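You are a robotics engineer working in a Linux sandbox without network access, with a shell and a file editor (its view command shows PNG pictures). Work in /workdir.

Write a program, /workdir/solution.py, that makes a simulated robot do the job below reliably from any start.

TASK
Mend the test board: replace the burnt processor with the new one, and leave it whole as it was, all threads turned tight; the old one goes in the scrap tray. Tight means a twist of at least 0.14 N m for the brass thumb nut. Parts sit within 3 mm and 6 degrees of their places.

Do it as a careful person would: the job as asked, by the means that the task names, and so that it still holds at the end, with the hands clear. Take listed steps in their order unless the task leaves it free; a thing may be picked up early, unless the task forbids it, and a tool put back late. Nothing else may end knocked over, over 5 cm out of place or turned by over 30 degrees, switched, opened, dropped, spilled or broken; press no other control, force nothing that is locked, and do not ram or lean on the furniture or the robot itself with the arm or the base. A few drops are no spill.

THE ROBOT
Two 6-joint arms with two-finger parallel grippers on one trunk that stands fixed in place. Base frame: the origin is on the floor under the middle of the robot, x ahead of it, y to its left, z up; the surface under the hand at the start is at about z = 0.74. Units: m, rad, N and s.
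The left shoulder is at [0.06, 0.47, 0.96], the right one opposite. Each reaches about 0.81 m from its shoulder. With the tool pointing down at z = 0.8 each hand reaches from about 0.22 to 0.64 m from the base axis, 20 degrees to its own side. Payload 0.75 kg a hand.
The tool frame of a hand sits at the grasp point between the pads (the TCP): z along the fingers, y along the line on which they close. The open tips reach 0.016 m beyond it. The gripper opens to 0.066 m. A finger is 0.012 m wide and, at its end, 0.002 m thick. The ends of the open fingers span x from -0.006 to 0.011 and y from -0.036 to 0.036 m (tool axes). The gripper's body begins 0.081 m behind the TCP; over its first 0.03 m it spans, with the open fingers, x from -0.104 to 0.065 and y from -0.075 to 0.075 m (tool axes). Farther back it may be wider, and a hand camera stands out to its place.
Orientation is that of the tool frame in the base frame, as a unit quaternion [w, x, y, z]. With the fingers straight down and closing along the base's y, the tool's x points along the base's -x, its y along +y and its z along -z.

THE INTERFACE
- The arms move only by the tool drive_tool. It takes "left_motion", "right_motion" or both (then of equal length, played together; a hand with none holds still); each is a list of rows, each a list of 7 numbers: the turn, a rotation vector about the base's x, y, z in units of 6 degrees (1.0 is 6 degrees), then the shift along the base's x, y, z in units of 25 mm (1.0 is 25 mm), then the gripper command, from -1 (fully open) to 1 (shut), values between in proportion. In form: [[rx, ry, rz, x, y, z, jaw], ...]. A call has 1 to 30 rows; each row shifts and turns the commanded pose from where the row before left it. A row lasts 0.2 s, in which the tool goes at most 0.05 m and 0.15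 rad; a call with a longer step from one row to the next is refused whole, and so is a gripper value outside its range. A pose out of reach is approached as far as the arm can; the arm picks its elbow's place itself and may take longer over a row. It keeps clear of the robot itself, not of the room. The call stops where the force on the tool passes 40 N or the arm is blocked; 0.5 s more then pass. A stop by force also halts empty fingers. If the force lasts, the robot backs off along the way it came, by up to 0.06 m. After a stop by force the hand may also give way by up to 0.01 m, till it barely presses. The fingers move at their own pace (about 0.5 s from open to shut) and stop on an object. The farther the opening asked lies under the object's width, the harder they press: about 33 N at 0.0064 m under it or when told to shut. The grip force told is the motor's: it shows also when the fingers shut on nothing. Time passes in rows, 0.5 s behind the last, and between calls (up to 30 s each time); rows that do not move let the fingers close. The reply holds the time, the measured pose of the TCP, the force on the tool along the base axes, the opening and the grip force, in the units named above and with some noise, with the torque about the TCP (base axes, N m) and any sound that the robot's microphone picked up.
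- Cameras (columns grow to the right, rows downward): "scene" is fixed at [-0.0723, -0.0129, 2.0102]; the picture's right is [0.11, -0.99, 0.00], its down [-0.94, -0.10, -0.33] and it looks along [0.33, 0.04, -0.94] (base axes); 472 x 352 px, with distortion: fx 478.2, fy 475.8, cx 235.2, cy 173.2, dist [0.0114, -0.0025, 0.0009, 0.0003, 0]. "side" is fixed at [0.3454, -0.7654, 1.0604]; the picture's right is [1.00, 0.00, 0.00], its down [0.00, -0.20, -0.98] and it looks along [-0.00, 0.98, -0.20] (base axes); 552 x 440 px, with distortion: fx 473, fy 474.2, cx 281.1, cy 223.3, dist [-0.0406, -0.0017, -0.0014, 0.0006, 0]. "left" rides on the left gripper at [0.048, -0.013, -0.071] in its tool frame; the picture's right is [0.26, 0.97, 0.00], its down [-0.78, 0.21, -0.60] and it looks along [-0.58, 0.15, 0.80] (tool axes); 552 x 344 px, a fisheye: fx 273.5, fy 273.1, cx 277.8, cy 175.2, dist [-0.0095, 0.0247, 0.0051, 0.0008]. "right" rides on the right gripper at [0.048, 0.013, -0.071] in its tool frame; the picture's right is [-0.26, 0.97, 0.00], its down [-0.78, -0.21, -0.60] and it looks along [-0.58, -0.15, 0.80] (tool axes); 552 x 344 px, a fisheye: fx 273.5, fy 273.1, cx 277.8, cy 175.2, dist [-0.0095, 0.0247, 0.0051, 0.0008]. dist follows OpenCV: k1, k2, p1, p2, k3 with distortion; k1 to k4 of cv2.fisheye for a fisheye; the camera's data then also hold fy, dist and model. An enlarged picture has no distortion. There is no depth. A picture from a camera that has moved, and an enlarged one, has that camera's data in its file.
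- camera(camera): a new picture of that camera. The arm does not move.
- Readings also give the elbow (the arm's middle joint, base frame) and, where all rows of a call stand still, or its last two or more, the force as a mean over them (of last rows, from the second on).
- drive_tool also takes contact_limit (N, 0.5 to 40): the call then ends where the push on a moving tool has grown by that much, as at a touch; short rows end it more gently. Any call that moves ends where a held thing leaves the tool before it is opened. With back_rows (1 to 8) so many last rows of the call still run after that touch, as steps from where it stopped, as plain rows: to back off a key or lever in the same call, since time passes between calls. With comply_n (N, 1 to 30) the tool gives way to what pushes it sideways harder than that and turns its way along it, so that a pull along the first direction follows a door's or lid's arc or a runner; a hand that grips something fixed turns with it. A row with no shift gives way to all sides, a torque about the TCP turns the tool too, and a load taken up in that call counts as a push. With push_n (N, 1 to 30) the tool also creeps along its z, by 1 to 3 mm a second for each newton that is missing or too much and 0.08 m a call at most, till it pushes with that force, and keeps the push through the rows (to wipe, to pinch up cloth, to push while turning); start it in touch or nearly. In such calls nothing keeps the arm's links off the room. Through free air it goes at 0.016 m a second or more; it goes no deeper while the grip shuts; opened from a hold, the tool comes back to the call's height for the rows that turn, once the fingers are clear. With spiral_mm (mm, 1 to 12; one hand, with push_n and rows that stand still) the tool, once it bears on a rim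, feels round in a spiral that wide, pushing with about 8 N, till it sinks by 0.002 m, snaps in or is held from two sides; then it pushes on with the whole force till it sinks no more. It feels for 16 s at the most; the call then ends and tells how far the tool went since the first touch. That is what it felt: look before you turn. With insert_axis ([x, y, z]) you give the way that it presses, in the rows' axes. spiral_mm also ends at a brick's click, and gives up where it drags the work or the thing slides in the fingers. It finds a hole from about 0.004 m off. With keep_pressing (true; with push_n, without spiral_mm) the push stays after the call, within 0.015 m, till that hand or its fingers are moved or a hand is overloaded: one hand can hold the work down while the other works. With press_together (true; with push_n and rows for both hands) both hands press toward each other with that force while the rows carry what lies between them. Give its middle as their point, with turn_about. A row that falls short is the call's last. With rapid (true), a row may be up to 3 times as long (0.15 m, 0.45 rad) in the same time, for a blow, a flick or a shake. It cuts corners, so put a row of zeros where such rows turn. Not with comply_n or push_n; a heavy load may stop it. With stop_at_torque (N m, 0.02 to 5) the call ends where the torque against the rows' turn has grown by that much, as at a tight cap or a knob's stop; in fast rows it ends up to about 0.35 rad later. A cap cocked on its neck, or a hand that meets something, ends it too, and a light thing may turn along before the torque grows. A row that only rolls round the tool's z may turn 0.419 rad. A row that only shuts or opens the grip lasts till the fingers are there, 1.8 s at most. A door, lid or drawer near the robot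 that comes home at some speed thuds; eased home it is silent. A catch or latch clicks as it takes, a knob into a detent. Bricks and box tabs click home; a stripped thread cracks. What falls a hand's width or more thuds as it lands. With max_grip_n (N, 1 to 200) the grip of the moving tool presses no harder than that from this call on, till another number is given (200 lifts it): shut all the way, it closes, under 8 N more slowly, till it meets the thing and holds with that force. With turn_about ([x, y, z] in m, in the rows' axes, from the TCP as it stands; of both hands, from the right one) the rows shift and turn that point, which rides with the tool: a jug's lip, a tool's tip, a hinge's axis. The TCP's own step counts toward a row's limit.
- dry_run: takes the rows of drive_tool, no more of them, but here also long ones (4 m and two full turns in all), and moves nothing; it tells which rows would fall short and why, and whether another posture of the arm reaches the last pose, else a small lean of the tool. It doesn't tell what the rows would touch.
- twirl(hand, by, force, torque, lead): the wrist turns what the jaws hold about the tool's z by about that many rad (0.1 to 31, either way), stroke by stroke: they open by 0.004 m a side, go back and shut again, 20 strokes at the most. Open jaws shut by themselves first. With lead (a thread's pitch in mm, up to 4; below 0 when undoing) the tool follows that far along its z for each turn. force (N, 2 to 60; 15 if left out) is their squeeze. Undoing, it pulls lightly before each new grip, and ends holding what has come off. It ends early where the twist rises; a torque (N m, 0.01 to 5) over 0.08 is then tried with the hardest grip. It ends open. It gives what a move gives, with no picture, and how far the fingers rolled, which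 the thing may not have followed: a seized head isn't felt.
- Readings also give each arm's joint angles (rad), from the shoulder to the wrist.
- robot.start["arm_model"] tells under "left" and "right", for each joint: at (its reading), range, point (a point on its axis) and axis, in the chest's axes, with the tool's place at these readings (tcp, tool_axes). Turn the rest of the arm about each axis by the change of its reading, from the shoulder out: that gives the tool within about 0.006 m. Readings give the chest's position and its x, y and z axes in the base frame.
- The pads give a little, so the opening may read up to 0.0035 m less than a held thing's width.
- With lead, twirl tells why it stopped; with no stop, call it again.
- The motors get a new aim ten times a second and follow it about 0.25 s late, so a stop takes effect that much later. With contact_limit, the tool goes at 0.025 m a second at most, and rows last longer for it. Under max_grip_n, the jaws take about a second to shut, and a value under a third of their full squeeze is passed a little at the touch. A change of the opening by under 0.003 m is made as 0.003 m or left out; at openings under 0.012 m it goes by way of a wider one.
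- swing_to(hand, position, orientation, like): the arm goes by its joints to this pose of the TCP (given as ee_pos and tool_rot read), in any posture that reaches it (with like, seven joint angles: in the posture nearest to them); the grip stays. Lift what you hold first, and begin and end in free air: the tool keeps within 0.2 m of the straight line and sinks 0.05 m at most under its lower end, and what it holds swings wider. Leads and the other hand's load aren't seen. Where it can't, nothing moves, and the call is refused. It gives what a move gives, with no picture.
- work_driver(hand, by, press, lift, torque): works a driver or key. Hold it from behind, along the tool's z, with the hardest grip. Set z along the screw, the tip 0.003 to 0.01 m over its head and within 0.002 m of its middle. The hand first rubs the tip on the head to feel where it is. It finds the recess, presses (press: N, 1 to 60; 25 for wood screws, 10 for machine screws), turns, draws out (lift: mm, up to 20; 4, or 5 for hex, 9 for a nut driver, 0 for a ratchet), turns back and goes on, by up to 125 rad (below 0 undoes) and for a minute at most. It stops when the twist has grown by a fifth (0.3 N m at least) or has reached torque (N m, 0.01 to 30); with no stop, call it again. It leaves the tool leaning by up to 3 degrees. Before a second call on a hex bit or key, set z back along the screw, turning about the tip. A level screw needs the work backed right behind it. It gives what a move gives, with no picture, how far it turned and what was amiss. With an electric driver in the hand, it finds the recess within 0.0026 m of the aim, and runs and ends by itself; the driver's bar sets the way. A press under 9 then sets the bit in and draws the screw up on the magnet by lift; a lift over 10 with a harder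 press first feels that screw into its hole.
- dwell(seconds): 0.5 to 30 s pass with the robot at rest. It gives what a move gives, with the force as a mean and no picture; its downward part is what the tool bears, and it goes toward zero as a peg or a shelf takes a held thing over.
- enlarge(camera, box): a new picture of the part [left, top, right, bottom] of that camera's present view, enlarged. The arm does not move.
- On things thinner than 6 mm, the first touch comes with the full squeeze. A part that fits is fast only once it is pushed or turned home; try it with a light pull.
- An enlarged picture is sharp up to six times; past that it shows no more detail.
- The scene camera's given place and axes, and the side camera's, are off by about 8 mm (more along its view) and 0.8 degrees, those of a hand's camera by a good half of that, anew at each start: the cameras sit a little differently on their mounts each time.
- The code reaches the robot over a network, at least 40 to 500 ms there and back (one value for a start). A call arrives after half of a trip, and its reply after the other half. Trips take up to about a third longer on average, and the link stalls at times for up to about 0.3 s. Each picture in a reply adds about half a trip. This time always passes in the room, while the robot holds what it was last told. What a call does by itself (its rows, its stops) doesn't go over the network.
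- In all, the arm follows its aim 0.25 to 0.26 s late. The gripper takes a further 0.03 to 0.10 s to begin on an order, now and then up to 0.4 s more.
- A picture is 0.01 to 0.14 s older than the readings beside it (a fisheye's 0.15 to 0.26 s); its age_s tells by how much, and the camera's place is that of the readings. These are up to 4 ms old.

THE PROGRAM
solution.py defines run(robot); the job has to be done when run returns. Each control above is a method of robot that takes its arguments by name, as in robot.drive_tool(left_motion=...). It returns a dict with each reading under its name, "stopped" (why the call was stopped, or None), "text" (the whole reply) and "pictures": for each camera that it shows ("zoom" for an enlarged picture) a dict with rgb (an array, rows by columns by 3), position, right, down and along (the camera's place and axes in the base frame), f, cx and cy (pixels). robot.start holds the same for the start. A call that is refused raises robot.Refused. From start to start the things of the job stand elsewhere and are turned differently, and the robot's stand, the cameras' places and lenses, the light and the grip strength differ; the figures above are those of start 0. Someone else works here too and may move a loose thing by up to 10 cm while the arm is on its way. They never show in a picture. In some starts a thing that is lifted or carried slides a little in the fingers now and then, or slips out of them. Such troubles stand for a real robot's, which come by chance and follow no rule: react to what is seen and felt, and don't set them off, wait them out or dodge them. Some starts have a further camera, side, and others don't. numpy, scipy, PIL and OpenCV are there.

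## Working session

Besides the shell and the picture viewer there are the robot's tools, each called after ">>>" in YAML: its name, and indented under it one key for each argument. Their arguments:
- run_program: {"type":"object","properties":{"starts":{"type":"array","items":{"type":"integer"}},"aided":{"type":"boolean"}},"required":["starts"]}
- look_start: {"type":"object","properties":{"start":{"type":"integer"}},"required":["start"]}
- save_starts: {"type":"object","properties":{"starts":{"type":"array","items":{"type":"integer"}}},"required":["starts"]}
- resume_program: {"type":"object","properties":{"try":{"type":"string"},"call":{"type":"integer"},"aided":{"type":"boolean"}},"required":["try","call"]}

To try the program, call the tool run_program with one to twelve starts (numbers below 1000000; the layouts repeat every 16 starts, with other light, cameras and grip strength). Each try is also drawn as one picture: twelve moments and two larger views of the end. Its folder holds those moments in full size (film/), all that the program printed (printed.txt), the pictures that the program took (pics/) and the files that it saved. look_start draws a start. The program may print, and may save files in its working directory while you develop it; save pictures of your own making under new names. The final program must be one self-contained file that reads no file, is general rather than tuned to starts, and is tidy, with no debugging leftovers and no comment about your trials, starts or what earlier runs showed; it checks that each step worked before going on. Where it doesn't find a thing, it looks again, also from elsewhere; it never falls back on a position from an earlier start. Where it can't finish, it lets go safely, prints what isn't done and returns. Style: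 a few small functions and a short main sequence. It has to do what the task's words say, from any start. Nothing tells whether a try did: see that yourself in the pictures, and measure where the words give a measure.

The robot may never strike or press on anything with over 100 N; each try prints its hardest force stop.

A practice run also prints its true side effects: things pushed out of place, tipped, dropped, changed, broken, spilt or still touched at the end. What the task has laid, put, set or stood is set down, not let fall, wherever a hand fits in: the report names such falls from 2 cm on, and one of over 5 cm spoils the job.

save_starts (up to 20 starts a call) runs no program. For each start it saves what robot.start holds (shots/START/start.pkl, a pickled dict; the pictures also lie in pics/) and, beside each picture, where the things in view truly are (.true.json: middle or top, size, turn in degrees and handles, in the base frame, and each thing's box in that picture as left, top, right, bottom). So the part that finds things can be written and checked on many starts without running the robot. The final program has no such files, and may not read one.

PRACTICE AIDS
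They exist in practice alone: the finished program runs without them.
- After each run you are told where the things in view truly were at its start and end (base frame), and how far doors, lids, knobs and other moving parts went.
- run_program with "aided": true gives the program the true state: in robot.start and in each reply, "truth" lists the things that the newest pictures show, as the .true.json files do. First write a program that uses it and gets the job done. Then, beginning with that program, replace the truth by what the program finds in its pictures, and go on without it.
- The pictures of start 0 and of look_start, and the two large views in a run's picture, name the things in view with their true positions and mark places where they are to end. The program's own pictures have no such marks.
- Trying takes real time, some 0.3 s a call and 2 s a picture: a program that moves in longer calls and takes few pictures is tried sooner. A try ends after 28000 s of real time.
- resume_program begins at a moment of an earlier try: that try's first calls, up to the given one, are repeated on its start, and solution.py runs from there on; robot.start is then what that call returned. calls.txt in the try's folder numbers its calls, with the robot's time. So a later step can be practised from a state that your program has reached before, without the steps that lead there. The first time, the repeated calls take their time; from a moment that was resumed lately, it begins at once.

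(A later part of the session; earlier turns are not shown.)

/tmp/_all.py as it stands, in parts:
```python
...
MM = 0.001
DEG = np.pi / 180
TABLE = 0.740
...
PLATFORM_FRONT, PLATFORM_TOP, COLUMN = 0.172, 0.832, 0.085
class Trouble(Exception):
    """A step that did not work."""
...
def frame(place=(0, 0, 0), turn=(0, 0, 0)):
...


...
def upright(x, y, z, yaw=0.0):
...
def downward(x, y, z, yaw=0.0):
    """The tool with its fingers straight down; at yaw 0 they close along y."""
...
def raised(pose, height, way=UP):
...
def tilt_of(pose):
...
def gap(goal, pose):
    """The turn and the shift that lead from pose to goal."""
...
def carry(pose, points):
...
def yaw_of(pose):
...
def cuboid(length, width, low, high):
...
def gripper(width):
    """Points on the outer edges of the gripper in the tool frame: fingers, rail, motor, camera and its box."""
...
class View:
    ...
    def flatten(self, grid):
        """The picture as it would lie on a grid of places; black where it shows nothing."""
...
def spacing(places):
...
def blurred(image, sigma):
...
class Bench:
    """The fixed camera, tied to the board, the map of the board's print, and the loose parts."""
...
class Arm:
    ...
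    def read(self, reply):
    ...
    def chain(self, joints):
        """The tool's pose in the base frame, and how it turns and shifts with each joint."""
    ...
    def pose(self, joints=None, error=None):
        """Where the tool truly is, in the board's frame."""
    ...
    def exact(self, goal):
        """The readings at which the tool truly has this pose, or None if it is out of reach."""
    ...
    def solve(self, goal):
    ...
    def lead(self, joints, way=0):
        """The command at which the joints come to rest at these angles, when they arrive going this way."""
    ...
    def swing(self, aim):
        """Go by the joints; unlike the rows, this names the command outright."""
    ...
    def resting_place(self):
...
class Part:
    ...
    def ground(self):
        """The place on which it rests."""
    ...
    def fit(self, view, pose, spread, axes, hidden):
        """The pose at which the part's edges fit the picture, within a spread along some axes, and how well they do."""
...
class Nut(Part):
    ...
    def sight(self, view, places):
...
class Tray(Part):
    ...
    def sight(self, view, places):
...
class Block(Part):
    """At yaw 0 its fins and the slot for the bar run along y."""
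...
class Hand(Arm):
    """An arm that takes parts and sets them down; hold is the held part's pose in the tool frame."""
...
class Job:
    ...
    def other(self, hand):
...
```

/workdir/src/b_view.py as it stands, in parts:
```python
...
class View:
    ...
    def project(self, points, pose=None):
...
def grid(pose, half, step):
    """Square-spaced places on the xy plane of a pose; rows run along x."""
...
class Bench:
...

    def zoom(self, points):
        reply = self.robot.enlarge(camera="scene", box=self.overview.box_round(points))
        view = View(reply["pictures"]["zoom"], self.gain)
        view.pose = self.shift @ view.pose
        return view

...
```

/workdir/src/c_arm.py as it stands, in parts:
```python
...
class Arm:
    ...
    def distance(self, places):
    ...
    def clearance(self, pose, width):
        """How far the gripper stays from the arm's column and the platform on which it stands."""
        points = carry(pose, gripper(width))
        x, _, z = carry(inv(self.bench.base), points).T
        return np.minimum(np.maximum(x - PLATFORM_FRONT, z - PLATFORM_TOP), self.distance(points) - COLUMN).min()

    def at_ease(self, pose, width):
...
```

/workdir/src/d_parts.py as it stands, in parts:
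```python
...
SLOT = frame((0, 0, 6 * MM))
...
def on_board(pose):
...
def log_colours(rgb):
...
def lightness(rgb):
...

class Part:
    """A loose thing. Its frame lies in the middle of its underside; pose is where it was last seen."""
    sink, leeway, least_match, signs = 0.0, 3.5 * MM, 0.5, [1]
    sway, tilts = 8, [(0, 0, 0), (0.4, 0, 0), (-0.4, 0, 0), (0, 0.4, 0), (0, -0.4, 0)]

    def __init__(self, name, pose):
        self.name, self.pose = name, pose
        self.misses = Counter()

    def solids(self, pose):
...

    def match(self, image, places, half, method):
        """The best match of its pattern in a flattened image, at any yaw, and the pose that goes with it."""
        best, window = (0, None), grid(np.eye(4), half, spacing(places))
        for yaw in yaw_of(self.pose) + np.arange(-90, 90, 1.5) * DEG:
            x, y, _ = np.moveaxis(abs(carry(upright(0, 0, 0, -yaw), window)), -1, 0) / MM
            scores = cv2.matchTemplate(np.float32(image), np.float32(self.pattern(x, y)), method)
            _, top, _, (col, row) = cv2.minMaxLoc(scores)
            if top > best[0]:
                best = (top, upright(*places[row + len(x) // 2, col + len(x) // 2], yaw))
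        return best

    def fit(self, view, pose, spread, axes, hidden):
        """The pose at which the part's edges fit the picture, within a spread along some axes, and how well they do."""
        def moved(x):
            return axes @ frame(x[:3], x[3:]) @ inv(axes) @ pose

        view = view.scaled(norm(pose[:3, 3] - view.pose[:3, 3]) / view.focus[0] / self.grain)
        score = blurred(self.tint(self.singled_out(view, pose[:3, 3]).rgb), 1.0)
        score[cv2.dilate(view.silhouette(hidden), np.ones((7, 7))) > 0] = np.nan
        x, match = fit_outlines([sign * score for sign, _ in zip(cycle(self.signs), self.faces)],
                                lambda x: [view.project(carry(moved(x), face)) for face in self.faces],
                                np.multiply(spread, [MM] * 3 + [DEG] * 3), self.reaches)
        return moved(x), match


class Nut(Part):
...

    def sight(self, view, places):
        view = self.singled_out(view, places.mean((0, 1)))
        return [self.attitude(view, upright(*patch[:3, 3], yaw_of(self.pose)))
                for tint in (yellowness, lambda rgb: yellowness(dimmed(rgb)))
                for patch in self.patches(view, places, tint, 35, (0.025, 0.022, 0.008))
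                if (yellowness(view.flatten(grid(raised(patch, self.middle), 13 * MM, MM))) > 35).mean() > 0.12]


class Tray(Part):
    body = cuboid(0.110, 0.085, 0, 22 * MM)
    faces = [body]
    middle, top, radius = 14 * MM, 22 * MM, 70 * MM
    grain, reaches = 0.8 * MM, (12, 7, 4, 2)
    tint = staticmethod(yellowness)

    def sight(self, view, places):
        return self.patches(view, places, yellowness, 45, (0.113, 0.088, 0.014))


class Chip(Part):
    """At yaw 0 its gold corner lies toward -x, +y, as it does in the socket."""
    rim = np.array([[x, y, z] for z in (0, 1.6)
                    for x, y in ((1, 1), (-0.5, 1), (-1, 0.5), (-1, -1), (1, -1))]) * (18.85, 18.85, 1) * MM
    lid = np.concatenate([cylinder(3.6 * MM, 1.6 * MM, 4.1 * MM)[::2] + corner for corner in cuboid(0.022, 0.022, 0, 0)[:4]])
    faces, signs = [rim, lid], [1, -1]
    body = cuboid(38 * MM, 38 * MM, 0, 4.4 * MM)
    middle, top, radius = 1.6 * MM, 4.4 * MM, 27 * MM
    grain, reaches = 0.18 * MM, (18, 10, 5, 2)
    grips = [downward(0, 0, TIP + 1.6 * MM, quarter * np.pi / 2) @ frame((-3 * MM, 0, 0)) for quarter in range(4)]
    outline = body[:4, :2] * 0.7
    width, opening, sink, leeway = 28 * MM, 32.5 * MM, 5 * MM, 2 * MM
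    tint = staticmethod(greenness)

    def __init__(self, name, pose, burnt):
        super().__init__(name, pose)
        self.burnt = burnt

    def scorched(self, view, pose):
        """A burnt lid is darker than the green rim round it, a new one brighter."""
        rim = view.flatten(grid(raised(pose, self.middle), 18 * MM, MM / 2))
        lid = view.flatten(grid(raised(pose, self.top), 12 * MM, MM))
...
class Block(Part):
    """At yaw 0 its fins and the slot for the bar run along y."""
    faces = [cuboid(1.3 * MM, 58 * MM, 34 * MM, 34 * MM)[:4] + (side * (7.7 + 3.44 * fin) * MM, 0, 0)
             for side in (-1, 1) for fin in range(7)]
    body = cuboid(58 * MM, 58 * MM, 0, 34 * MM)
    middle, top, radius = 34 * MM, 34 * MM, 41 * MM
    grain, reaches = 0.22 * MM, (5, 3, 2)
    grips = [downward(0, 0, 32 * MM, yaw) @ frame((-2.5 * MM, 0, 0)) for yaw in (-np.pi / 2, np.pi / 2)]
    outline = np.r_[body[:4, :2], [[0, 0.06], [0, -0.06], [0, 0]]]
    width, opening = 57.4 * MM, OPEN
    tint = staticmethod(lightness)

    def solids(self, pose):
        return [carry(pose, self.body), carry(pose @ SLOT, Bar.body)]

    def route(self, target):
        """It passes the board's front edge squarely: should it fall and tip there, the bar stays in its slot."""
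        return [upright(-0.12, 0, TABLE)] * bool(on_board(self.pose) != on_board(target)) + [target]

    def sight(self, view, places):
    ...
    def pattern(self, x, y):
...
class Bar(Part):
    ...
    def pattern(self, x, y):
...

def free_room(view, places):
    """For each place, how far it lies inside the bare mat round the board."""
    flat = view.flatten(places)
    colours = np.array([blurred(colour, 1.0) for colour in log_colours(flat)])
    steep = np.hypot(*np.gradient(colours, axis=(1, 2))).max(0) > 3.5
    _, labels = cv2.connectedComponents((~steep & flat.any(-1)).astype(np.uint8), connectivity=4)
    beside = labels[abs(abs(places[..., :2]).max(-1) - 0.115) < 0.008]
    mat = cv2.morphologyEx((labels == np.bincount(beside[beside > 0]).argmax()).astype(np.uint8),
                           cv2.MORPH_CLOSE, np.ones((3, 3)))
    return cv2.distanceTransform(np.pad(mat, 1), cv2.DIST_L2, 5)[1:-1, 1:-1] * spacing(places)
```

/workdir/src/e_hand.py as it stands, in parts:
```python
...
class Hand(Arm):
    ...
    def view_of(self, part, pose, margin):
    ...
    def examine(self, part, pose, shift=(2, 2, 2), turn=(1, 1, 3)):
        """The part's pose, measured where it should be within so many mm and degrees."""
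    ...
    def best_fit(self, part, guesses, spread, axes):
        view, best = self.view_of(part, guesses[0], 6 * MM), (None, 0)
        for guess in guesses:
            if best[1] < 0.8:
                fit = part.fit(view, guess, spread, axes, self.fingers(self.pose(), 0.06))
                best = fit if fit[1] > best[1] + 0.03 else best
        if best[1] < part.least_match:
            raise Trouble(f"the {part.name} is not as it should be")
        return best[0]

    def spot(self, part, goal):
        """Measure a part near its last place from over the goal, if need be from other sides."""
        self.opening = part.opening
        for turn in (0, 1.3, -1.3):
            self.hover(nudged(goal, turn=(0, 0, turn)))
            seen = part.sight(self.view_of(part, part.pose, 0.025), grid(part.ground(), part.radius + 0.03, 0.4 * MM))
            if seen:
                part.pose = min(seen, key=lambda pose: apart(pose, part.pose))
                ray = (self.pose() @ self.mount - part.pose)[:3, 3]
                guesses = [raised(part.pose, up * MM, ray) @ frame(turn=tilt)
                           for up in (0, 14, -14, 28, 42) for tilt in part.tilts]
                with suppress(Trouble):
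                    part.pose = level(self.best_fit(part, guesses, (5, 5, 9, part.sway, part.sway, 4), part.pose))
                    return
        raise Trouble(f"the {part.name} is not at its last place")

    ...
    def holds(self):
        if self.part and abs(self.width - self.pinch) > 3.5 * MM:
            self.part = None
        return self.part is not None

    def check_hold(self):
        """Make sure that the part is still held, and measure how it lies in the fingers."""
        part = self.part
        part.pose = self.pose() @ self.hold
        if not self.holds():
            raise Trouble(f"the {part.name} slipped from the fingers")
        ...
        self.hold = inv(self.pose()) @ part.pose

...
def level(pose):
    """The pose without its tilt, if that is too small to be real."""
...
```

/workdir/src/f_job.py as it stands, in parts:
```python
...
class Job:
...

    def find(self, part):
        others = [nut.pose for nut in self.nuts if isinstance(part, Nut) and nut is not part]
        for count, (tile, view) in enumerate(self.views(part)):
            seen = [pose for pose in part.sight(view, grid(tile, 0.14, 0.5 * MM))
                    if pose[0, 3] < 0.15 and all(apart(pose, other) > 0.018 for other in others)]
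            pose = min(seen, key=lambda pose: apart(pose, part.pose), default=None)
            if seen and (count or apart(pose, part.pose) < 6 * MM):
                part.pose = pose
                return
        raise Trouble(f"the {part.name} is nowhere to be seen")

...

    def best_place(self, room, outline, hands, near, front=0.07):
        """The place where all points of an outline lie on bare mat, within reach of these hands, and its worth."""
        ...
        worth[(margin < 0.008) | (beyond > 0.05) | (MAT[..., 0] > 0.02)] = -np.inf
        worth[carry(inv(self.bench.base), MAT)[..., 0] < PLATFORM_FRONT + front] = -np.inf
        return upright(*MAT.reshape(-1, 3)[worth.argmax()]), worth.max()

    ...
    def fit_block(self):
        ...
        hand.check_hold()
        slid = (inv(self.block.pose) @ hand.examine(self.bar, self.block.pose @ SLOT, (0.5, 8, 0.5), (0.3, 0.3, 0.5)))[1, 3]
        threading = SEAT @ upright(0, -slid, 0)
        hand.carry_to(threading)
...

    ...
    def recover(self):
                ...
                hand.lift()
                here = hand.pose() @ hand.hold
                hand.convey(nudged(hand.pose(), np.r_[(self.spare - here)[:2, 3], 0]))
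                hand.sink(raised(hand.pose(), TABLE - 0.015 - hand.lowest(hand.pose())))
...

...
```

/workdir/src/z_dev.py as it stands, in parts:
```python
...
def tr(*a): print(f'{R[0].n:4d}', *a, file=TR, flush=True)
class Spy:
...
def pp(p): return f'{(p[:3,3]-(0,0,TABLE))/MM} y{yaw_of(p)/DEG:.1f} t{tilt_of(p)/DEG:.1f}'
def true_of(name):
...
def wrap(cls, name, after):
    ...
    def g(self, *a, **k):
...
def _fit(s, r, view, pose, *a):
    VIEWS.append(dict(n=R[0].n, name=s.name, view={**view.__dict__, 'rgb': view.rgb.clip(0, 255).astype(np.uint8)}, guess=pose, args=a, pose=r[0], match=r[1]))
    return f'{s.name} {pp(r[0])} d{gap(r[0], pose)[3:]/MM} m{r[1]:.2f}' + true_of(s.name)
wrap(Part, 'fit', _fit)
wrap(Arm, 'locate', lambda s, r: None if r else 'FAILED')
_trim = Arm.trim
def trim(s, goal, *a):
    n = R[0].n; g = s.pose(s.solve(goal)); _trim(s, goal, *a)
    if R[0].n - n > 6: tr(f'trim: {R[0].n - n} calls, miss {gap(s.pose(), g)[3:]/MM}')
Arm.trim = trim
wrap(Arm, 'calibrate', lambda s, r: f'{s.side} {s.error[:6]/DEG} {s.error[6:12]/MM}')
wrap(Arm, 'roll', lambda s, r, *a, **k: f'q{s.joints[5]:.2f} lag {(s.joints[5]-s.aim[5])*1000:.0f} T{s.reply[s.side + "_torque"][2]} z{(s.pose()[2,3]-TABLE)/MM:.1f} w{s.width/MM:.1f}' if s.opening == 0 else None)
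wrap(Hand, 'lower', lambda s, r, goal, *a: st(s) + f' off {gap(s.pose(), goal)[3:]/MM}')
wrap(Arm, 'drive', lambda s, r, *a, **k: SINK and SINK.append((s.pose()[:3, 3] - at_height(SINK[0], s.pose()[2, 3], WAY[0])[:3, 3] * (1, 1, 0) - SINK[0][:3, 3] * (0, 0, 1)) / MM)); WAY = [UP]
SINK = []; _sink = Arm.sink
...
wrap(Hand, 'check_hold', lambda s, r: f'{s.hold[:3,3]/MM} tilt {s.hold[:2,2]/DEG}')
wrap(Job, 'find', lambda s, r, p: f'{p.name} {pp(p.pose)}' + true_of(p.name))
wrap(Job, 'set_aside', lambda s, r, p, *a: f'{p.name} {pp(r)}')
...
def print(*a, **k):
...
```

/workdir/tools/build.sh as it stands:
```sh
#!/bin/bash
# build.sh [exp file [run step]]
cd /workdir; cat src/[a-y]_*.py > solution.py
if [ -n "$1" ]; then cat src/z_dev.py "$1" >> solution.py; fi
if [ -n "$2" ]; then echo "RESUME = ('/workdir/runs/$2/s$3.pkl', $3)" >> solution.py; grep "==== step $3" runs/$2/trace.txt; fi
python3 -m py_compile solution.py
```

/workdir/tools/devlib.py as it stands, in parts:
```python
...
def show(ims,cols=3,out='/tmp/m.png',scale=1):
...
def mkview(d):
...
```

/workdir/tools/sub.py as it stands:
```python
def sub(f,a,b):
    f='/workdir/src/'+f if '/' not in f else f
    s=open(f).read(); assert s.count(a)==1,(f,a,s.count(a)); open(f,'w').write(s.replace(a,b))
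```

```bash
cd /workdir && cat > /tmp/e2.py <<'E'
exec(open('/workdir/tools/sub.py').read())
sub('f_job.py','''    def find(self, part):
        others''','''    def find(self, part, again=True):
        """A part that has left its last place is looked at once more, in the middle of a picture."""
        others''')
sub('f_job.py','''                part.pose = pose
                return
''','''                part.pose = pose
                return self.find(part, False) if count and again else None
''')
sub('f_job.py','if pose[0, 3] < 0.15 and all(','if self.bench.bears(pose) and all(')
sub('b_view.py','''    def zoom(self, points):''','''    def bears(self, pose):
        """Whether a place lies on the bench, between the robot's platform and the things at the back."""
        return (inv(self.base) @ pose)[0, 3] > PLATFORM_FRONT and pose[0, 3] < 0.15

    def zoom(self, points):''')
sub('e_hand.py','''        if self.part and abs(self.width - self.pinch) > 3.5 * MM:
            self.part = None
        return''','''        if self.part:
            self.part.pose = self.pose() @ self.hold
            if abs(self.width - self.pinch) > 3.5 * MM:
                self.part = None
        return''')
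sub('e_hand.py','''        part = self.part
        part.pose = self.pose() @ self.hold
        if not self.holds''','''        part = self.part
        if not self.holds''')
sub('f_job.py','''                here = hand.pose() @ hand.hold
''','''                here = hand.part.pose
''')
sub('e_hand.py','''                ray = (self.pose() @ self.mount - part.pose)[:3, 3]
                guesses = [raised(part.pose, up * MM, ray) @ frame(turn=tilt)
                           for up in (0, 14, -14, 28, 42) for tilt in part.tilts]
                with suppress(Trouble):
                    part.pose = level(self.best_fit(part, guesses, (5, 5, 9, part.sway, part.sway, 4), part.pose))
''','''                middle = part.pose @ frame((0, 0, part.middle))
                ray = (self.pose() @ self.mount - middle)[:3, 3]
                guesses = [raised(middle, up * MM, ray) @ frame(turn=tilt) @ frame((0, 0, -part.middle))
                           for up in (0, 14, -14, 28, 42) for tilt in part.tilts]
                with suppress(Trouble):
                    part.pose = level(self.best_fit(part, guesses, (5, 5, 9, part.sway, part.sway, 4), middle))
''')
E
python3 /tmp/e2.py
cat > /tmp/bt.py <<'E'
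exec(open('/workdir/tools/devlib.py').read())
import sys,time
D=[d for d in pickle.load(open('/tmp/blocks.pkl','rb')) if d['kind']=='hand' and d['T'][4]>3]
print(len(D))
for d in D:
    v=mkview(d['view']); T=d['T']; b=Block('b',upright(T[0]*MM,T[1]*MM,TABLE+T[2]*MM,T[3]*DEG))
    px=v.project(carry(b.pose,b.body[:4])); 
    if (px<-20).any() or (px>np.array(v.rgb.shape[1::-1])+20).any(): continue
    seen=b.sight(v,grid(b.ground(),b.radius+.03,.4*MM))
    if not seen: print(d['run'],d['n'],T,'none'); continue
    middle=seen[0]@frame((0,0,b.middle)); ray=(v.pose-middle)[:3,3]; best=(None,0); k=0
    for up in (0,14,-14,28,42):
        for tilt in b.tilts:
            if best[1]<.85:
                k+=1; f=b.fit(v,raised(middle,up*MM,ray)@frame(turn=tilt)@frame((0,0,-b.middle)),(5,5,9,8,8,4),middle,d['hidden'])
                if f[1]>best[1]+.03: best=f; kb=k
    c=carry(best[0],(0,0,.017))
    print(d['run'][6:],d['n'],T,'m%.2f'%best[1],kb,(c[:2]/MM-T[:2]).round(),'t%.0f'%(tilt_of(best[0])/DEG))
E
python3 /tmp/bt.py | sed 's/\. / /g; s/  */ /g'
```

```text
91
art48 935 [ -5 110 0 -15 14.] m0.98 1 [ 0 -0.] t14
art50 359 [ 9 102 0 2 20.] m0.54 1 [4 1.] t8
art53 416 [-5 98 0 -7 29.] m0.82 5 [ 1 -0.] t25
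art53 427 [-5 98 0 -7 29.] m0.85 14 [-0 0.] t26
art53 611 [-5 98 0 -7 29.] m0.99 3 [1 0.] t28
art53 617 [-5 98 0 -7 29.] m0.49 24 [-7 0.] t16
art53 623 [-5 98 0 -7 29.] m0.70 1 [-1 1.] t24
art53 681 [-6 -1 21 21 7.] m0.95 1 [ 1 -1.] t7
art54 561 [-108 41 0 0 17.] m1.00 1 [-1 -0.] t16
art54 602 [-108 41 0 0 17.] m0.97 1 [-1 1.] t17
art54 639 [-108 42 0 0 17.] m0.76 1 [-7 -0.] t17
art54 680 [-108 42 0 0 17.] m0.97 1 [-1 0.] t17
art54 718 [-108 42 0 0 17.] m0.61 1 [ 7 -2.] t9
art54 776 [-9 2 23 0 7.] m0.94 1 [-0 -0.] t7
art54 816 [-9 2 23 0 7.] m0.99 1 [-0 -1.] t7
art56 515 [ 0 18 23 7 8.] m0.81 1 [0 2.] t8
051_start58 794 [ 1 186 0 178 109.] none
art58 805 [ 1 186 0 178 109.] m0.46 1 [-0 -7.] t19
art64 383 [-108 0 0 0 17.] m0.55 1 [7 1.] t9
art64 443 [-95 0 0 0 28.] m0.82 4 [-3 2.] t28
art64 667 [-19 2 23 -2 9.] m0.76 1 [-0 -0.] t9
art64 909 [-116 -1 0 0 5.] m0.99 1 [-1 -0.] t5
art64 958 [-115 -2 0 0 5.] m0.99 1 [-0 -1.] t6
art64 1356 [-112 2 0 0 15.] m1.00 1 [-1 -0.] t15
art65 401 [-116 -4 0 0 5.] m0.99 1 [-0 0.] t5
art66 722 [-127 2 0 4 4.] m0.99 1 [-1 -0.] t4
art66 852 [-122 3 0 0 5.] m1.00 1 [ 0 -1.] t5
art66 890 [-122 3 0 0 5.] m0.98 1 [-1 -1.] t4
art66 931 [-122 2 0 0 5.] m1.00 1 [ 0 -0.] t4
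art66 1101 [-122 2 0 1 5.] m0.99 1 [ 0 -1.] t5
art70 446 [-9 -2 23 1 8.] m0.98 1 [-1 -0.] t7
art70 711 [-94 7 0 0 29.] m0.82 14 [-4 7.] t29
art70 733 [-94 7 0 0 29.] m0.87 10 [31 1.] t21
art70 792 [-94 7 0 0 29.] m0.80 10 [31 1.] t20
art70 814 [-94 7 0 0 29.] m0.97 15 [-1 -2.] t26
art70 1094 [-122 0 0 -1 5.] m1.00 1 [-0 0.] t5
art70 1313 [-18 -2 23 0 9.] m0.98 1 [-0 -0.] t9
art74 507 [-122 -2 0 0 5.] m0.99 1 [ 0 -1.] t5
art77 671 [-70 100 0 -5 29.] m0.49 3 [1 4.] t11
art77 1076 [-35 127 13 -9 7.] m0.91 1 [0 2.] t7
art77 1356 [-124 0 0 9 4.] m0.99 1 [-0 -1.] t4
art77 1402 [-124 0 0 9 4.] m0.99 1 [-0 -1.] t4
art77 1424 [-124 0 0 9 4.] m0.93 1 [-1 -1.] t3
art77 1444 [-124 0 0 9 4.] m0.98 1 [-0 -1.] t4
art77 1466 [-124 0 0 9 4.] m0.94 1 [-1 -1.] t3
art77 1486 [-124 0 0 9 4.] m0.99 1 [-0 -1.] t4
art77 1508 [-124 0 0 9 4.] m0.92 1 [-1 -1.] t3
art77 1531 [-124 0 0 9 4.] m0.99 1 [-0 -1.] t4
art77 1553 [-124 0 0 9 4.] m0.92 1 [-1 -1.] t3
art77 1573 [-124 0 0 9 4.] m0.99 1 [-0 -1.] t4
art77 1595 [-124 0 0 9 4.] m0.91 1 [-1 -1.] t3
```

```bash
cd /workdir && awk '$1>=1387 && $1<=1455' runs/052_start77/trace.txt | grep -v "set_aside" | awk '!/fit:/ || !s[$1]++' | cut -c1-200 | head -20; python3 - <<'E'
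import pickle,numpy as np
np.set_printoptions(precision=3,suppress=True,linewidth=200)
L=pickle.load(open('/workdir/runs/052_start77/log.pkl','rb'))
for n,name,kw,r in L:
    if 1396<=n<=1412: print(n,name,r.get('left_ee_pos'),r.get('left_joint angles'),r.get('left_force'))
E
ls runs/052_start77/film | head -20
```

```text
1387 sink: 0.2,0.4,31.5 -0.2,1.2,31.3 -0.3,1.2,31.3 -0.3,1.3,31.3 -0.3,1.4,31.2 -0.3,1.5,31.2 -0.3,1.5,31.2 -0.3,1.6,31.2 -0.4,1.7,31.2 F-1.5
1387    xx lower: something is in the way at the finned block
1387 #### RECOVER something is in the way at the finned block
1395 find: finned block [-125.2   -1.2    0. ] y9.5 t0.0 T:(-124,0,0 y9 t4)
1395 #### END  T:(-124,0,0 y9 t4)  T:(-39,124,0 y9 t7)
1395 ==== step 10
1396 find: finned block [-125.2   -1.2    0. ] y9.5 t0.0 T:(-124,0,0 y9 t4)
1402 fit: finned block [-123.1   -0.7    2.9] y9.5 t4.4 d[2.1 0.8 2.9] m0.99 T:(-124,0,0 y9 t4)
1403    !! [drive_tool] None left hand out of reach, approached as far as the arm can=row 2 (row 2: the arm would meet the robot's body; short by 0.003 m and 0.0 rad)
1405    !! [drive_tool] None left hand out of reach, approached as far as the arm can=row 1 (row 1: the arm would meet the robot's body; short by 0.007 m and 0.0 rad)
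1408 fit: finned block [-123.5   -0.8    3. ] y9.4 t3.8 d[-0.4 -0.1  0.1] m0.98 T:(-124,0,0 y9 t4)
1411 #### RECOVER the left hand is held back
1418 find: finned block [-125.5   -1.8    3. ] y9.4 t0.0 T:(-124,0,0 y9 t4)
1424 fit: finned block [-124.2   -0.8    2.9] y9.5 t3.2 d[ 1.6  0.6 -0.1] m0.94 T:(-124,0,0 y9 t4)
1427    !! [drive_tool] None left hand out of reach, approached as far as the arm can=row 2 (row 2: the arm would meet the robot's body; short by 0.004 m and 0.0 rad)
1430 fit: finned block [-120.7   -2.5    6.4] y10.3 t7.7 d[ 3.6 -1.7  3.5] m0.49 T:(-124,0,0 y9 t4)
1430 #### RECOVER the finned block is not as it should be
1438 find: finned block [-125.7   -0.3    2.9] y9.5 t0.0 T:(-124,0,0 y9 t4)
1444 fit: finned block [-123.    -0.9    3. ] y9.5 t4.2 d[2.3 0.2 0.1] m0.99 T:(-124,0,0 y9 t4)
1447    !! [drive_tool] None left hand out of reach, approached as far as the arm can=row 1 (row 1: the arm would meet the robot's body; short by 0.01 m and 0.0 rad)
1396 enlarge None None None
1397 drive_tool [0.2338, 0.2028, 0.8565] [0.99, 0.089, 0.0, 2.201, 0.012, 0.817, -0.365] [-4.4, 5.4, 1.1]
1398 swing_to [0.2346, 0.2013, 0.8564] [0.99, 0.091, 0.0, 2.199, 0.012, 0.813, -0.365] [-0.7, 0.2, 2.7]
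1399 dwell [0.2345, 0.2013, 0.8564] [0.99, 0.091, 0.0, 2.199, 0.012, 0.813, -0.365] [-0.4, 0.8, 2.0]
1400 camera None None None
1401 enlarge None None None
1402 enlarge None None None
1403 drive_tool [0.2286, 0.2036, 0.8239] [1.038, 0.147, 0.0, 2.274, -0.082, 0.651, -0.237] [0.9, -1.0, 4.1]
1404 swing_to [0.2285, 0.2031, 0.8236] [1.038, 0.147, 0.0, 2.276, -0.08, 0.648, -0.237] [-1.1, 1.7, 1.9]
1405 drive_tool [0.2296, 0.2013, 0.8206] [1.038, 0.155, 0.0, 2.276, -0.082, 0.628, -0.237] [0.2, -1.7, 4.0]
1406 dwell [0.2296, 0.2016, 0.8204] [1.037, 0.155, 0.0, 2.278, -0.082, 0.628, -0.237] [0.2, -0.4, 3.5]
1407 camera None None None
1408 enlarge None None None
1409 drive_tool [0.2332, 0.1962, 0.8319] [1.037, 0.126, 0.0, 2.269, -0.084, 0.632, -0.234] [-0.2, 0.3, -6.0]
1410 drive_tool [0.2321, 0.2036, 0.8192] [0.988, 0.183, 0.0, 2.238, 0.021, 0.691, -0.374] [-3.8, 5.3, 1.4]
1411 drive_tool [0.2342, 0.2001, 0.8284] [0.988, 0.155, 0.0, 2.236, 0.026, 0.695, -0.377] [-0.2, -0.6, -5.8]
1412 drive_tool [0.2369, 0.1966, 0.8375] [0.986, 0.129, 0.0, 2.232, 0.024, 0.695, -0.377] [1.5, -2.5, -5.1]
00_0s.png
01_53s.png
02_103s.png
03_234s.png
04_372s.png
05_575s.png
06_785s.png
07_967s.png
08_1192s.png
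09_1626s.png
10_2002s.png
11_2438s.png
```

```bash
cd /workdir && grep -l "robot's body" runs/*/trace.txt | tr '\n' ' '; ls exp; cat > exp/probe.py <<'E'
RESUME = None
def experiment(robot):
    bench = Bench(robot); h = Hand(robot, 'left', bench); other = Hand(robot, 'right', bench)
    other.swing(other.lead(other.solve(other.resting_place())))
    out = []
    for y in (0.0, 0.2, 0.3):
      for yaw in (0, 90, 180, 270):
        h.swing(h.solve(downward(0.33, y, 0.9, yaw * DEG))) if h.exact(downward(0.33, y, 0.9, yaw * DEG)) is not None else None
        at = h.chain(h.aim)[0]
        for z in (0.757, 0.775, 0.82):
            first = gap(downward(0.33, y, z, yaw * DEG), at) / np.repeat([6 * DEG, 0.025], 3)
            rows = [[*first.tolist(), -1]] + [[0, 0, 0, -0.2, 0, 0, -1]] * 29
            r = robot.dry_run(left_motion=rows)
            txt = r['text']; import re
            m = re.search(r'row (\d+)', txt)
            tr(y, yaw, z, 0.33 - 0.005 * (int(m[1]) - 1) if m else None, txt[:200].replace('\n', ' ') if z == 0.757 and yaw == 0 else ('body' in txt))
E
tools/build.sh exp/probe.py
```

```text
runs/040_start1/trace.txt runs/051_start61/trace.txt runs/052_start77/trace.txt blocks.py
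drops.py
e1.py
e10.py
e11.py
e12.py
e13.py
e2.py
e3.py
e4.py
e5.py
e6.py
e7.py
e8.py
e9.py
full.py
geom.py
lib.py
lid.py
nut2.py
nutpics.py
stretch.py
twist.py
```

>>> run_program:
  starts: [77]
  aided: true

```text
start 77: the program ran to its end; ended at 55 s after 49 calls; force stops 0; side effects: none; picture: runs/053_start77/film.png
truly, at the start (base frame, m): new processor middle [0.278, -0.009, 0.755], turned -59.0 degrees; finned aluminium block middle [0.362, 0.212, 0.78], turned -90.0 degrees; black clamp bar middle [0.362, 0.212, 0.773], turned -90.0 degrees; brass thumb nut middle [0.362, 0.272, 0.788], turned -90.0 degrees; brass thumb nut middle [0.362, 0.152, 0.788], turned -90.0 degrees; rig scrap top [0.387, 0.012, 0.744], turned -90.0 degrees; scrap tray middle [0.387, 0.012, 0.751], turned -90.0 degrees; pink chip rest middle [0.278, -0.009, 0.746], turned -59.0 degrees; disk caddy middle [0.337, -0.163, 0.745], turned -87.0 degrees; test board leaflet middle [0.601, 0.12, 0.873], turned -84.0 degrees; black blower middle [0.217, -0.165, 0.745], turned -98.0 degrees; copper heat pipe middle [0.447, -0.258, 0.753], turned -90.0 degrees; pink cooler rest middle [0.447, -0.26, 0.748], turned -90.0 degrees; pink chip rest middle [0.212, 0.417, 0.746], turned -90.0 degrees; swab tube middle [0.265, 0.607, 0.781], turned -90.0 degrees; blue main board middle [0.277, -0.31, 0.748], turned -88.0 degrees
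truly, at the end (base frame, m): new processor middle [0.278, -0.009, 0.755], turned -59.0 degrees; finned aluminium block middle [0.362, 0.212, 0.78], turned -90.0 degrees; black clamp bar middle [0.362, 0.212, 0.773], turned -90.0 degrees; brass thumb nut middle [0.362, 0.272, 0.788], turned -90.0 degrees; brass thumb nut middle [0.362, 0.152, 0.788], turned -90.0 degrees; rig scrap top [0.387, 0.012, 0.744], turned -90.0 degrees; pink chip rest middle [0.212, 0.417, 0.746], turned -90.0 degrees; swab tube middle [0.265, 0.607, 0.781], turned -90.0 degrees; test board leaflet middle [0.601, 0.12, 0.873], turned -84.0 degrees; scrap tray middle [0.387, 0.012, 0.751], turned -90.0 degrees; blue main board middle [0.277, -0.31, 0.748], turned -88.0 degrees; pink chip rest middle [0.278, -0.009, 0.746], turned -59.0 degrees; green swab lid middle [0.265, 0.663, 0.748], turned -90.0 degrees; right lid hinge middle [0.547, -0.365, 0.766], turned -85.0 degrees; pink cooler rest middle [0.447, -0.26, 0.748], turned -90.0 degrees; copper heat pipe middle [0.447, -0.258, 0.753], turned -90.0 degrees
```

```bash
cd /workdir && cut -c1-260 runs/053_start77/trace.txt | grep -v '!!' | sed 's/00000000*[0-9]//; s/99999999*[0-9]/99/' | head -40; grep "robot's body" runs/040_start1/trace.txt runs/051_start61/trace.txt | cut -c1-170 | head -5
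```

```text
   3 0.0 0 0.757 0.235 left hand would fall short: row 20, 21, 22, 23, 24, 25, 26, 27, 28, 29, 30 (row 20: the arm would meet the robot's body; short by 0.003 m and 0.0 rad; no clear posture reaches the last pose from here;
   4 0.0 0 0.775 0.2 True
   5 0.0 0 0.82 0.185 True
   7 0.0 90 0.757 0.25 True
   8 0.0 90 0.775 0.23 True
   9 0.0 90 0.82 0.22 True
  11 0.0 180 0.757 0.2 True
  12 0.0 180 0.775 0.2 True
  13 0.0 180 0.82 0.185 True
  15 0.0 270 0.757 0.25 True
  16 0.0 270 0.775 0.235 True
  17 0.0 270 0.82 0.22 True
  19 0.2 0 0.757 0.235 left hand would fall short: row 20, 21, 22, 23, 24, 25, 26, 27, 28, 29, 30 (row 20: the arm would meet the robot's body; short by 0.003 m and 0.0 rad; no clear posture reaches the last pose from here;
  20 0.2 0 0.775 0.2 True
  21 0.2 0 0.82 0.185 True
  23 0.2 90 0.757 0.25 True
  24 0.2 90 0.775 0.23 True
  25 0.2 90 0.82 0.22 True
  27 0.2 180 0.757 0.2 True
  28 0.2 180 0.775 0.2 True
  29 0.2 180 0.82 0.185 True
  31 0.2 270 0.757 0.25 True
  32 0.2 270 0.775 0.235 True
  33 0.2 270 0.82 0.22 True
  35 0.3 0 0.757 0.235 left hand would fall short: row 20, 21, 22, 23, 24, 25, 26, 27, 28, 29, 30 (row 20: the arm would meet the robot's body; short by 0.003 m and 0.0 rad; no clear posture reaches the last pose from here;
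  36 0.3 0 0.775 0.2 True
  37 0.3 0 0.82 0.185 True
  39 0.3 90 0.757 0.25 True
  40 0.3 90 0.775 0.23 True
  41 0.3 90 0.82 0.22 True
  43 0.3 180 0.757 0.2 True
  44 0.3 180 0.775 0.2 True
  45 0.3 180 0.82 0.185 True
  47 0.3 270 0.757 0.25 True
  48 0.3 270 0.775 0.235 True
  49 0.3 270 0.82 0.22 True
runs/040_start1/trace.txt: 744    !! [drive_tool] None left hand out of reach, approached as far as the arm can=row 16 (row 16: the arm would meet the robot's body; short
runs/040_start1/trace.txt: 746    !! [drive_tool] None left hand out of reach, approached as far as the arm can=row 1 (row 1: the arm would meet the robot's body; short b
runs/040_start1/trace.txt: 749    !! [drive_tool] None left hand out of reach, approached as far as the arm can=row 2 (row 2: the arm would meet the robot's body; short b
runs/040_start1/trace.txt: 750    !! [drive_tool] None left hand out of reach, approached as far as the arm can=row 1 (row 1: the arm would meet the robot's body; short b
runs/040_start1/trace.txt: 751    !! [drive_tool] None left hand out of reach, approached as far as the arm can=row 1 (row 1: the arm would meet the robot's body; short b
```

```bash
cd /workdir && cat > /tmp/push.py <<'E'
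import pickle,glob,numpy as np
for run in sorted(glob.glob('runs/04[0-9]_start*')+glob.glob('runs/05[0-2]_start*')):
    try: L=pickle.load(open(run+'/log.pkl','rb'))
    except Exception: continue
    last={}; out=[]; shut=-1
    for n,name,kw,r in L:
        for s in ('left','right'):
            if r.get(s+'_grasp_force',0)>5: shut=n
        T={}
        for t in r.get('truth') or []:
            if 'centre' in t: T.setdefault(t['name'],[]).append(np.array(t['centre']))
        for k,v in T.items():
            if k in last and len(v)==len(last[k][1]) and (len(v)==1 and k not in('pink chip rest','brass thumb nut') or len(v)==2):
                d=max(min(np.linalg.norm(a-b) for b in last[k][1]) for a in v)
                if d>.03 and shut<last[k][0]-3: out.append(f"{k[-9:]}@{last[k][0]}-{n}:{d*100:.0f}")
            last[k]=(n,v)
    if out: print(run[5:],*out)
E
python3 /tmp/push.py | cut -c1-150 | tail -40
```

```text
040_start1 thumb nut@719-720:6
044_start10 processor@471-472:6
044_start2 thumb nut@740-741:9
046_start10 processor@505-506:5
046_start3 thumb nut@705-706:10
```

```bash
cd /workdir && cat > /tmp/e3.py <<'E'
exec(open('/workdir/tools/sub.py').read())
s=open('/workdir/src/d_parts.py').read()
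a=s.index('    def match(self, image'); b=s.index('    def fit(self, view')
s=s[:a]+s[b:]
a=s.index('    def sight(self, view, places):\n        """Look for the fins'); b=s.index('def free_room')
s=s[:a]+'''    def sight(self, view, places):
        """Look for the fins at its last height, then as much higher and lower as changes their size in the view."""
        step, best = 0.05 * (view.pose[2, 3] - 0.78), (0, None)
        for up in sorted(np.arange(-6, 7) * step, key=abs):
            if best[0] < 0.6 and TABLE - step < places[0, 0, 2] + up < 0.79 and abs(up) < 0.045:
                best = max(best, *self.matches(view, places + (0, 0, up)), key=lambda match: match[0])
        return [best[1]] if best[0] > 0.3 else []

    def matches(self, view, places):
        """For each yaw, how well the fins' stripes fit the picture at best, and the pose at which they do."""
        light, size = lightness(view.flatten(places + (0, 0, self.top))), spacing(places)
        ridges = np.clip(blurred(light, 0.3 * MM / size) - blurred(light, 1.4 * MM / size), -15, 15)
        ridges += np.indices(light.shape).sum(0) % 2  # some grain, lest a blank area fit by chance
        window = grid(np.eye(4), 42 * MM, size)
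        for yaw in yaw_of(self.pose) + np.arange(-90, 90, 1.5) * DEG:
            x, y, _ = np.moveaxis(abs(carry(upright(0, 0, 0, -yaw), window)), -1, 0) / MM
            likeness, place = best_match(ridges, np.cos((x - 7.7) * 2 * np.pi / 3.44) * (x > 5) * (x < 31) * (y < 29))
            yield likeness, upright(*places[place], yaw)


class Bar(Part):
    """It rides loosely in the block's slot."""
    body = cuboid(13 * MM, 136 * MM, 0, 9 * MM)
    faces = [body]
    top, radius = 9 * MM, 69 * MM
    grain, reaches, least_match = 0.35 * MM, (12, 7, 4, 2), 0.25

    def tint(self, rgb):
        return -log_colours(rgb).max(0)

    def slide(self, view, pose):
        """How far it lies along the slot from this pose, told by the edges of its ends and holes."""
        places = grid(np.eye(4), 0.096, MM / 4)[358:411]
        flat = view.flatten(carry(pose @ frame((0, 0, self.top)), places))
        edges = np.minimum(steepness(flat, 1.5), 3) * cv2.erode(np.uint8(flat.any(-1)), np.ones((11, 11)))
        x, y, _ = np.moveaxis(abs(places[6:-6, 104:-104]), -1, 0) / MM
        likeness, place = best_match(edges, np.exp(-3 * np.minimum(abs(y - 68), abs(np.hypot(x, y - 60) - 2.7)) ** 2))
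        self.likeness = likeness
        if likeness < 0.3:
            raise Trouble(f"the {self.name} is not in its slot")
        return places[place][1]


'''+s[b:]
open('/workdir/src/d_parts.py','w').write(s)
sub('d_parts.py','''    colours = np.array([blurred(colour, 1.0) for colour in log_colours(flat)])
    steep = np.hypot(*np.gradient(colours, axis=(1, 2))).max(0) > 3.5
    _, labels = cv2.connectedComponents((~steep & flat.any(-1)).astype(np.uint8), connectivity=4)
''','''    _, labels = cv2.connectedComponents(np.uint8((steepness(flat, 1.0) < 3.5) & flat.any(-1)), connectivity=4)
''')
sub('d_parts.py','''class Part:
''','''def steepness(rgb, sigma):
    return np.max([np.hypot(*np.gradient(blurred(colour, sigma))) for colour in log_colours(rgb)], 0)


def best_match(image, pattern):
    """How well a pattern fits an image at best, and the row and column of its middle there."""
    scores = cv2.matchTemplate(np.float32(image), np.float32(pattern), cv2.TM_CCOEFF_NORMED)
    _, top, _, (col, row) = cv2.minMaxLoc(scores)
    return top, (row + pattern.shape[0] // 2, col + pattern.shape[1] // 2)


class Part:
''')
sub('d_parts.py','''    grain, reaches = 0.22 * MM, (5, 3, 2)
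''','''    grain, reaches, least_match = 0.22 * MM, (5, 3, 2), 0.62
''')
sub('d_parts.py','''        return [upright(-0.12, 0, TABLE)] * bool(on_board(self.pose) != on_board(target)) + [target]
''','''        corner = upright(min(self.pose[0, 3], target[0, 3]), 0, TABLE)
        return [corner, target] if on_board(self.pose) != on_board(target) else [target]
''')
sub('e_hand.py','if best[1] < 0.8:','if best[1] < 0.88:')
sub('f_job.py','''        slid = (inv(self.block.pose) @ hand.examine(self.bar, self.block.pose @ SLOT, (0.5, 8, 0.5), (0.3, 0.3, 0.5)))[1, 3]
''','''        slid = self.bar.slide(hand.view_of(self.bar, self.block.pose @ SLOT, 0.02), self.block.pose @ SLOT)
''')
sub('f_job.py','near, front=0.07):','near):')
sub('f_job.py','PLATFORM_FRONT + front]','PLATFORM_FRONT + 0.085]')
sub('c_arm.py','''        points = carry(pose, gripper(width))
        x, _, z = carry(inv(self.bench.base), points).T
        return np.minimum(np.maximum(x - PLATFORM_FRONT, z - PLATFORM_TOP), self.distance(points) - COLUMN).min()
''','''        points = carry(self.chain(self.exact(pose))[0], gripper(width))
        above = np.maximum(points[:, 0] - PLATFORM_FRONT, points[:, 2] - PLATFORM_TOP)
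        return np.minimum(above, norm((points - self.points[0])[:, :2], axis=1) - COLUMN).min()
''')
E
python3 /tmp/e3.py; cat > /tmp/bs.py <<'E'
exec(open('/workdir/tools/devlib.py').read())
D=[d for d in pickle.load(open('/tmp/barh.pkl','rb')) if d['held']]
b=Bar('bar',None); out=[]
for d in D:
    v=mkview(d['view']); T=d['T']; g=d['guess']; true=(inv(g)@np.r_[T[:2]*MM,g[2,3],1])[1]
    try: s=b.slide(v,g)
    except Trouble: s=np.nan
    out.append((b.likeness,s/MM,true/MM,d['run'][6:]+'@'+str(d['n'])))
out.sort(); 
for o in out[:22]: print('%.2f %.1f %.1f %s'%o,end=' | ')
e=np.array([o[1]-o[2] for o in out if np.isfinite(o[1])]); print('\n',np.percentile(e,[0,5,25,50,75,95,100]),np.median([o[0] for o in out]))
print([ '%.2f %.1f %.1f %s'%o for o in out if abs(o[1]-o[2])>1.5])
E
python3 /tmp/bs.py
```

```text
0.05 nan 122.3 art53@1164 | 0.05 nan 122.5 art53@989 | 0.06 nan -2.1 art77@1107 | 0.06 nan 124.0 art53@1044 | 0.06 nan 33.4 art77@714 | 0.07 nan 124.1 art53@928 | 0.08 nan 121.5 art53@1101 | 0.09 nan -68.9 art77@1055 | 0.09 nan 44.8 art53@659 | 0.10 nan 135.6 art53@860 | 0.12 nan 134.3 art53@781 | 0.18 nan 123.9 art77@886 | 0.18 nan 125.0 art77@1196 | 0.19 nan 124.8 art77@1268 | 0.19 nan 42.9 art50@651 | 0.19 nan -3.8 art65@427 | 0.19 nan 209.1 art50@735 | 0.19 nan 208.9 art50@808 | 0.20 nan 209.6 art50@880 | 0.20 nan 209.4 art50@964 | 0.20 nan 124.0 art77@810 | 0.20 nan 210.6 art50@1039 | 
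 [-0.91 -0.68 -0.16  0.11  0.45  0.87  1.07] 0.3587532937526703
[]
```

```bash
cd /workdir && cat > /tmp/bs2.py <<'E'
exec(open('/workdir/tools/devlib.py').read())
D=[d for d in pickle.load(open('/tmp/barh.pkl','rb')) if d['held']]
places = grid(np.eye(4), 0.096, MM / 4)[358:411]
for d in D:
    g=d['guess']; d['true']=(inv(g)@np.r_[d['T'][:2]*MM,g[2,3],1])[1]; d['flat']=mkview(d['view']).flatten(carry(g@frame((0,0,9*MM)),places)); d['in']=abs(d['true'])<.025 and '77' not in d['run'] or '77' in d['run'] and d['n']<700
for sig,clip,k,r,cut in product((1.5,2.5),(1.5,3,6),(1,3),(2.3,2.7),(6,12)):
    x, y, _ = np.moveaxis(abs(places[cut:-cut, 104:-104]), -1, 0) / MM
    P=np.exp(-k*np.minimum(abs(y-68),abs(np.hypot(x,y-60)-r))**2); G=[];B=[];E=[]
    for d in D:
        e=np.minimum(steepness(d['flat'],sig),clip)*cv2.erode(np.uint8(d['flat'].any(-1)),np.ones((11,11)))
        l,p=best_match(e,P); (G if d['in'] else B).append(l)
        if d['in']: E.append(abs(places[p][1]-d['true'])/MM)
    if min(G)-max(B)>0.05: print(sig,clip,k,r,cut,np.percentile(G,[0,5,50]),'bad %.2f'%max(B),'err %.1f'%max(E))
E
python3 /tmp/bs2.py
```

```text
(no output)
```

```bash
cd /workdir && sed -i 's/if min(G)-max(B)>0.05:/if np.percentile(G,5)-max(B)>0.1:/' /tmp/bs2.py && cat >> /tmp/bs2.py <<'E'
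L=[]
for d in D:
    e=np.minimum(steepness(d['flat'],1.5),3)*cv2.erode(np.uint8(d['flat'].any(-1)),np.ones((11,11))); d['e']=e
    if d['in']: L.append((best_match(e,P)[0],d['run'],d['n'],id(d)))
L.sort(); print([l[:3] for l in L[:5]]); ims=[]
for l in L[:5]:
    d=[d for d in D if id(d)==l[3]][0]; ims+=[d['flat'],d['e']*80]
show(ims,1)
E
python3 /tmp/bs2.py
```

```text
1.5 6 3 2.7 12 [0.38 0.48 0.61] bad 0.35 err 1.1
2.5 6 1 2.3 12 [0.43 0.56 0.74] bad 0.43 err 1.3
2.5 6 1 2.7 12 [0.46 0.58 0.76] bad 0.45 err 1.1
2.5 6 3 2.3 12 [0.36 0.45 0.61] bad 0.32 err 1.4
2.5 6 3 2.7 12 [0.38 0.48 0.63] bad 0.35 err 1.3
[(0.2642688751220703, '052_start65', 427), (0.31384357810020447, '052_start64', 940), (0.31641969084739685, '052_start74', 485), (0.31686750054359436, '052_start77', 441), (0.3206726610660553, '052_start77', 485)]
```

View /tmp/m.png

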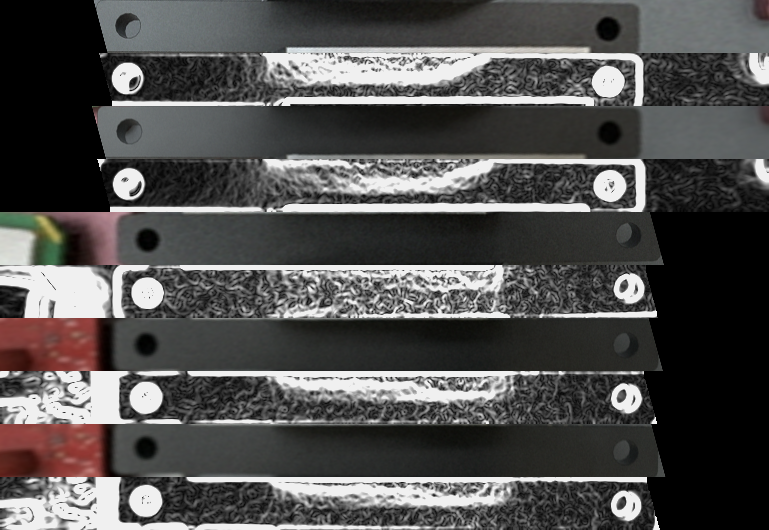

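```bash
cd /workdir && cat > /tmp/e4.py <<'E'
exec(open('/workdir/tools/sub.py').read())
sub('d_parts.py','np.minimum(steepness(flat, 1.5), 3) * cv2.erode(np.uint8(flat.any(-1)), np.ones((11, 11)))','np.minimum(steepness(flat, 2.5), 6) * cv2.erode(np.uint8(flat.any(-1)), np.ones((13, 13)))')
sub('d_parts.py','places[6:-6, 104:-104]','places[12:-12, 104:-104]')
sub('d_parts.py','np.exp(-3 * np.minimum','np.exp(-np.minimum')
sub('d_parts.py','''        self.likeness = likeness
        if likeness < 0.3:''','''        if likeness < 0.35:''')
sub('z_dev.py',"wrap(Job, 'find', lambda s, r, p:","wrap(Bar, 'slide', lambda s, r, v, p: f'{r/MM:.1f} at {pp(p)}' + true_of('clamp bar'))\nwrap(Job, 'find', lambda s, r, p, *a:")
sub('z_dev.py',"""    return f'{s.name} {pp(r[0])} d{gap(r[0], pose)[3:]/MM} m{r[1]:.2f}' + true_of(s.name)
wrap(Part, 'fit', _fit)""","""wrap(Part, 'fit', _fit)
def _best(s, r, part, guesses, *a):
    L = [e for e in VIEWS if e['n'] == R[0].n]; e = [e for e in L if e['pose'] is r][0]
    VIEWS[-len(L):] = [dict(e, guess=guesses[0])]
    return f"{part.name} {pp(r)} d{gap(r, guesses[0])[3:]/MM} m{e['match']:.2f} of {len(L)}" + true_of(part.name)
_best_fit = Hand.best_fit
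def best_fit(s, part, guesses, *a):
    try: r = _best_fit(s, part, guesses, *a)
    except Trouble: tr('fit: FAIL', _best(s, max((e for e in VIEWS if e['n'] == R[0].n), key=lambda e: e['match'])['pose'], part, guesses)); raise
    tr('fit:', _best(s, r, part, guesses)); return r
Hand.best_fit = best_fit""")
E
python3 /tmp/e4.py; tools/build.sh exp/blocks.py
```

```text
(no output)
```

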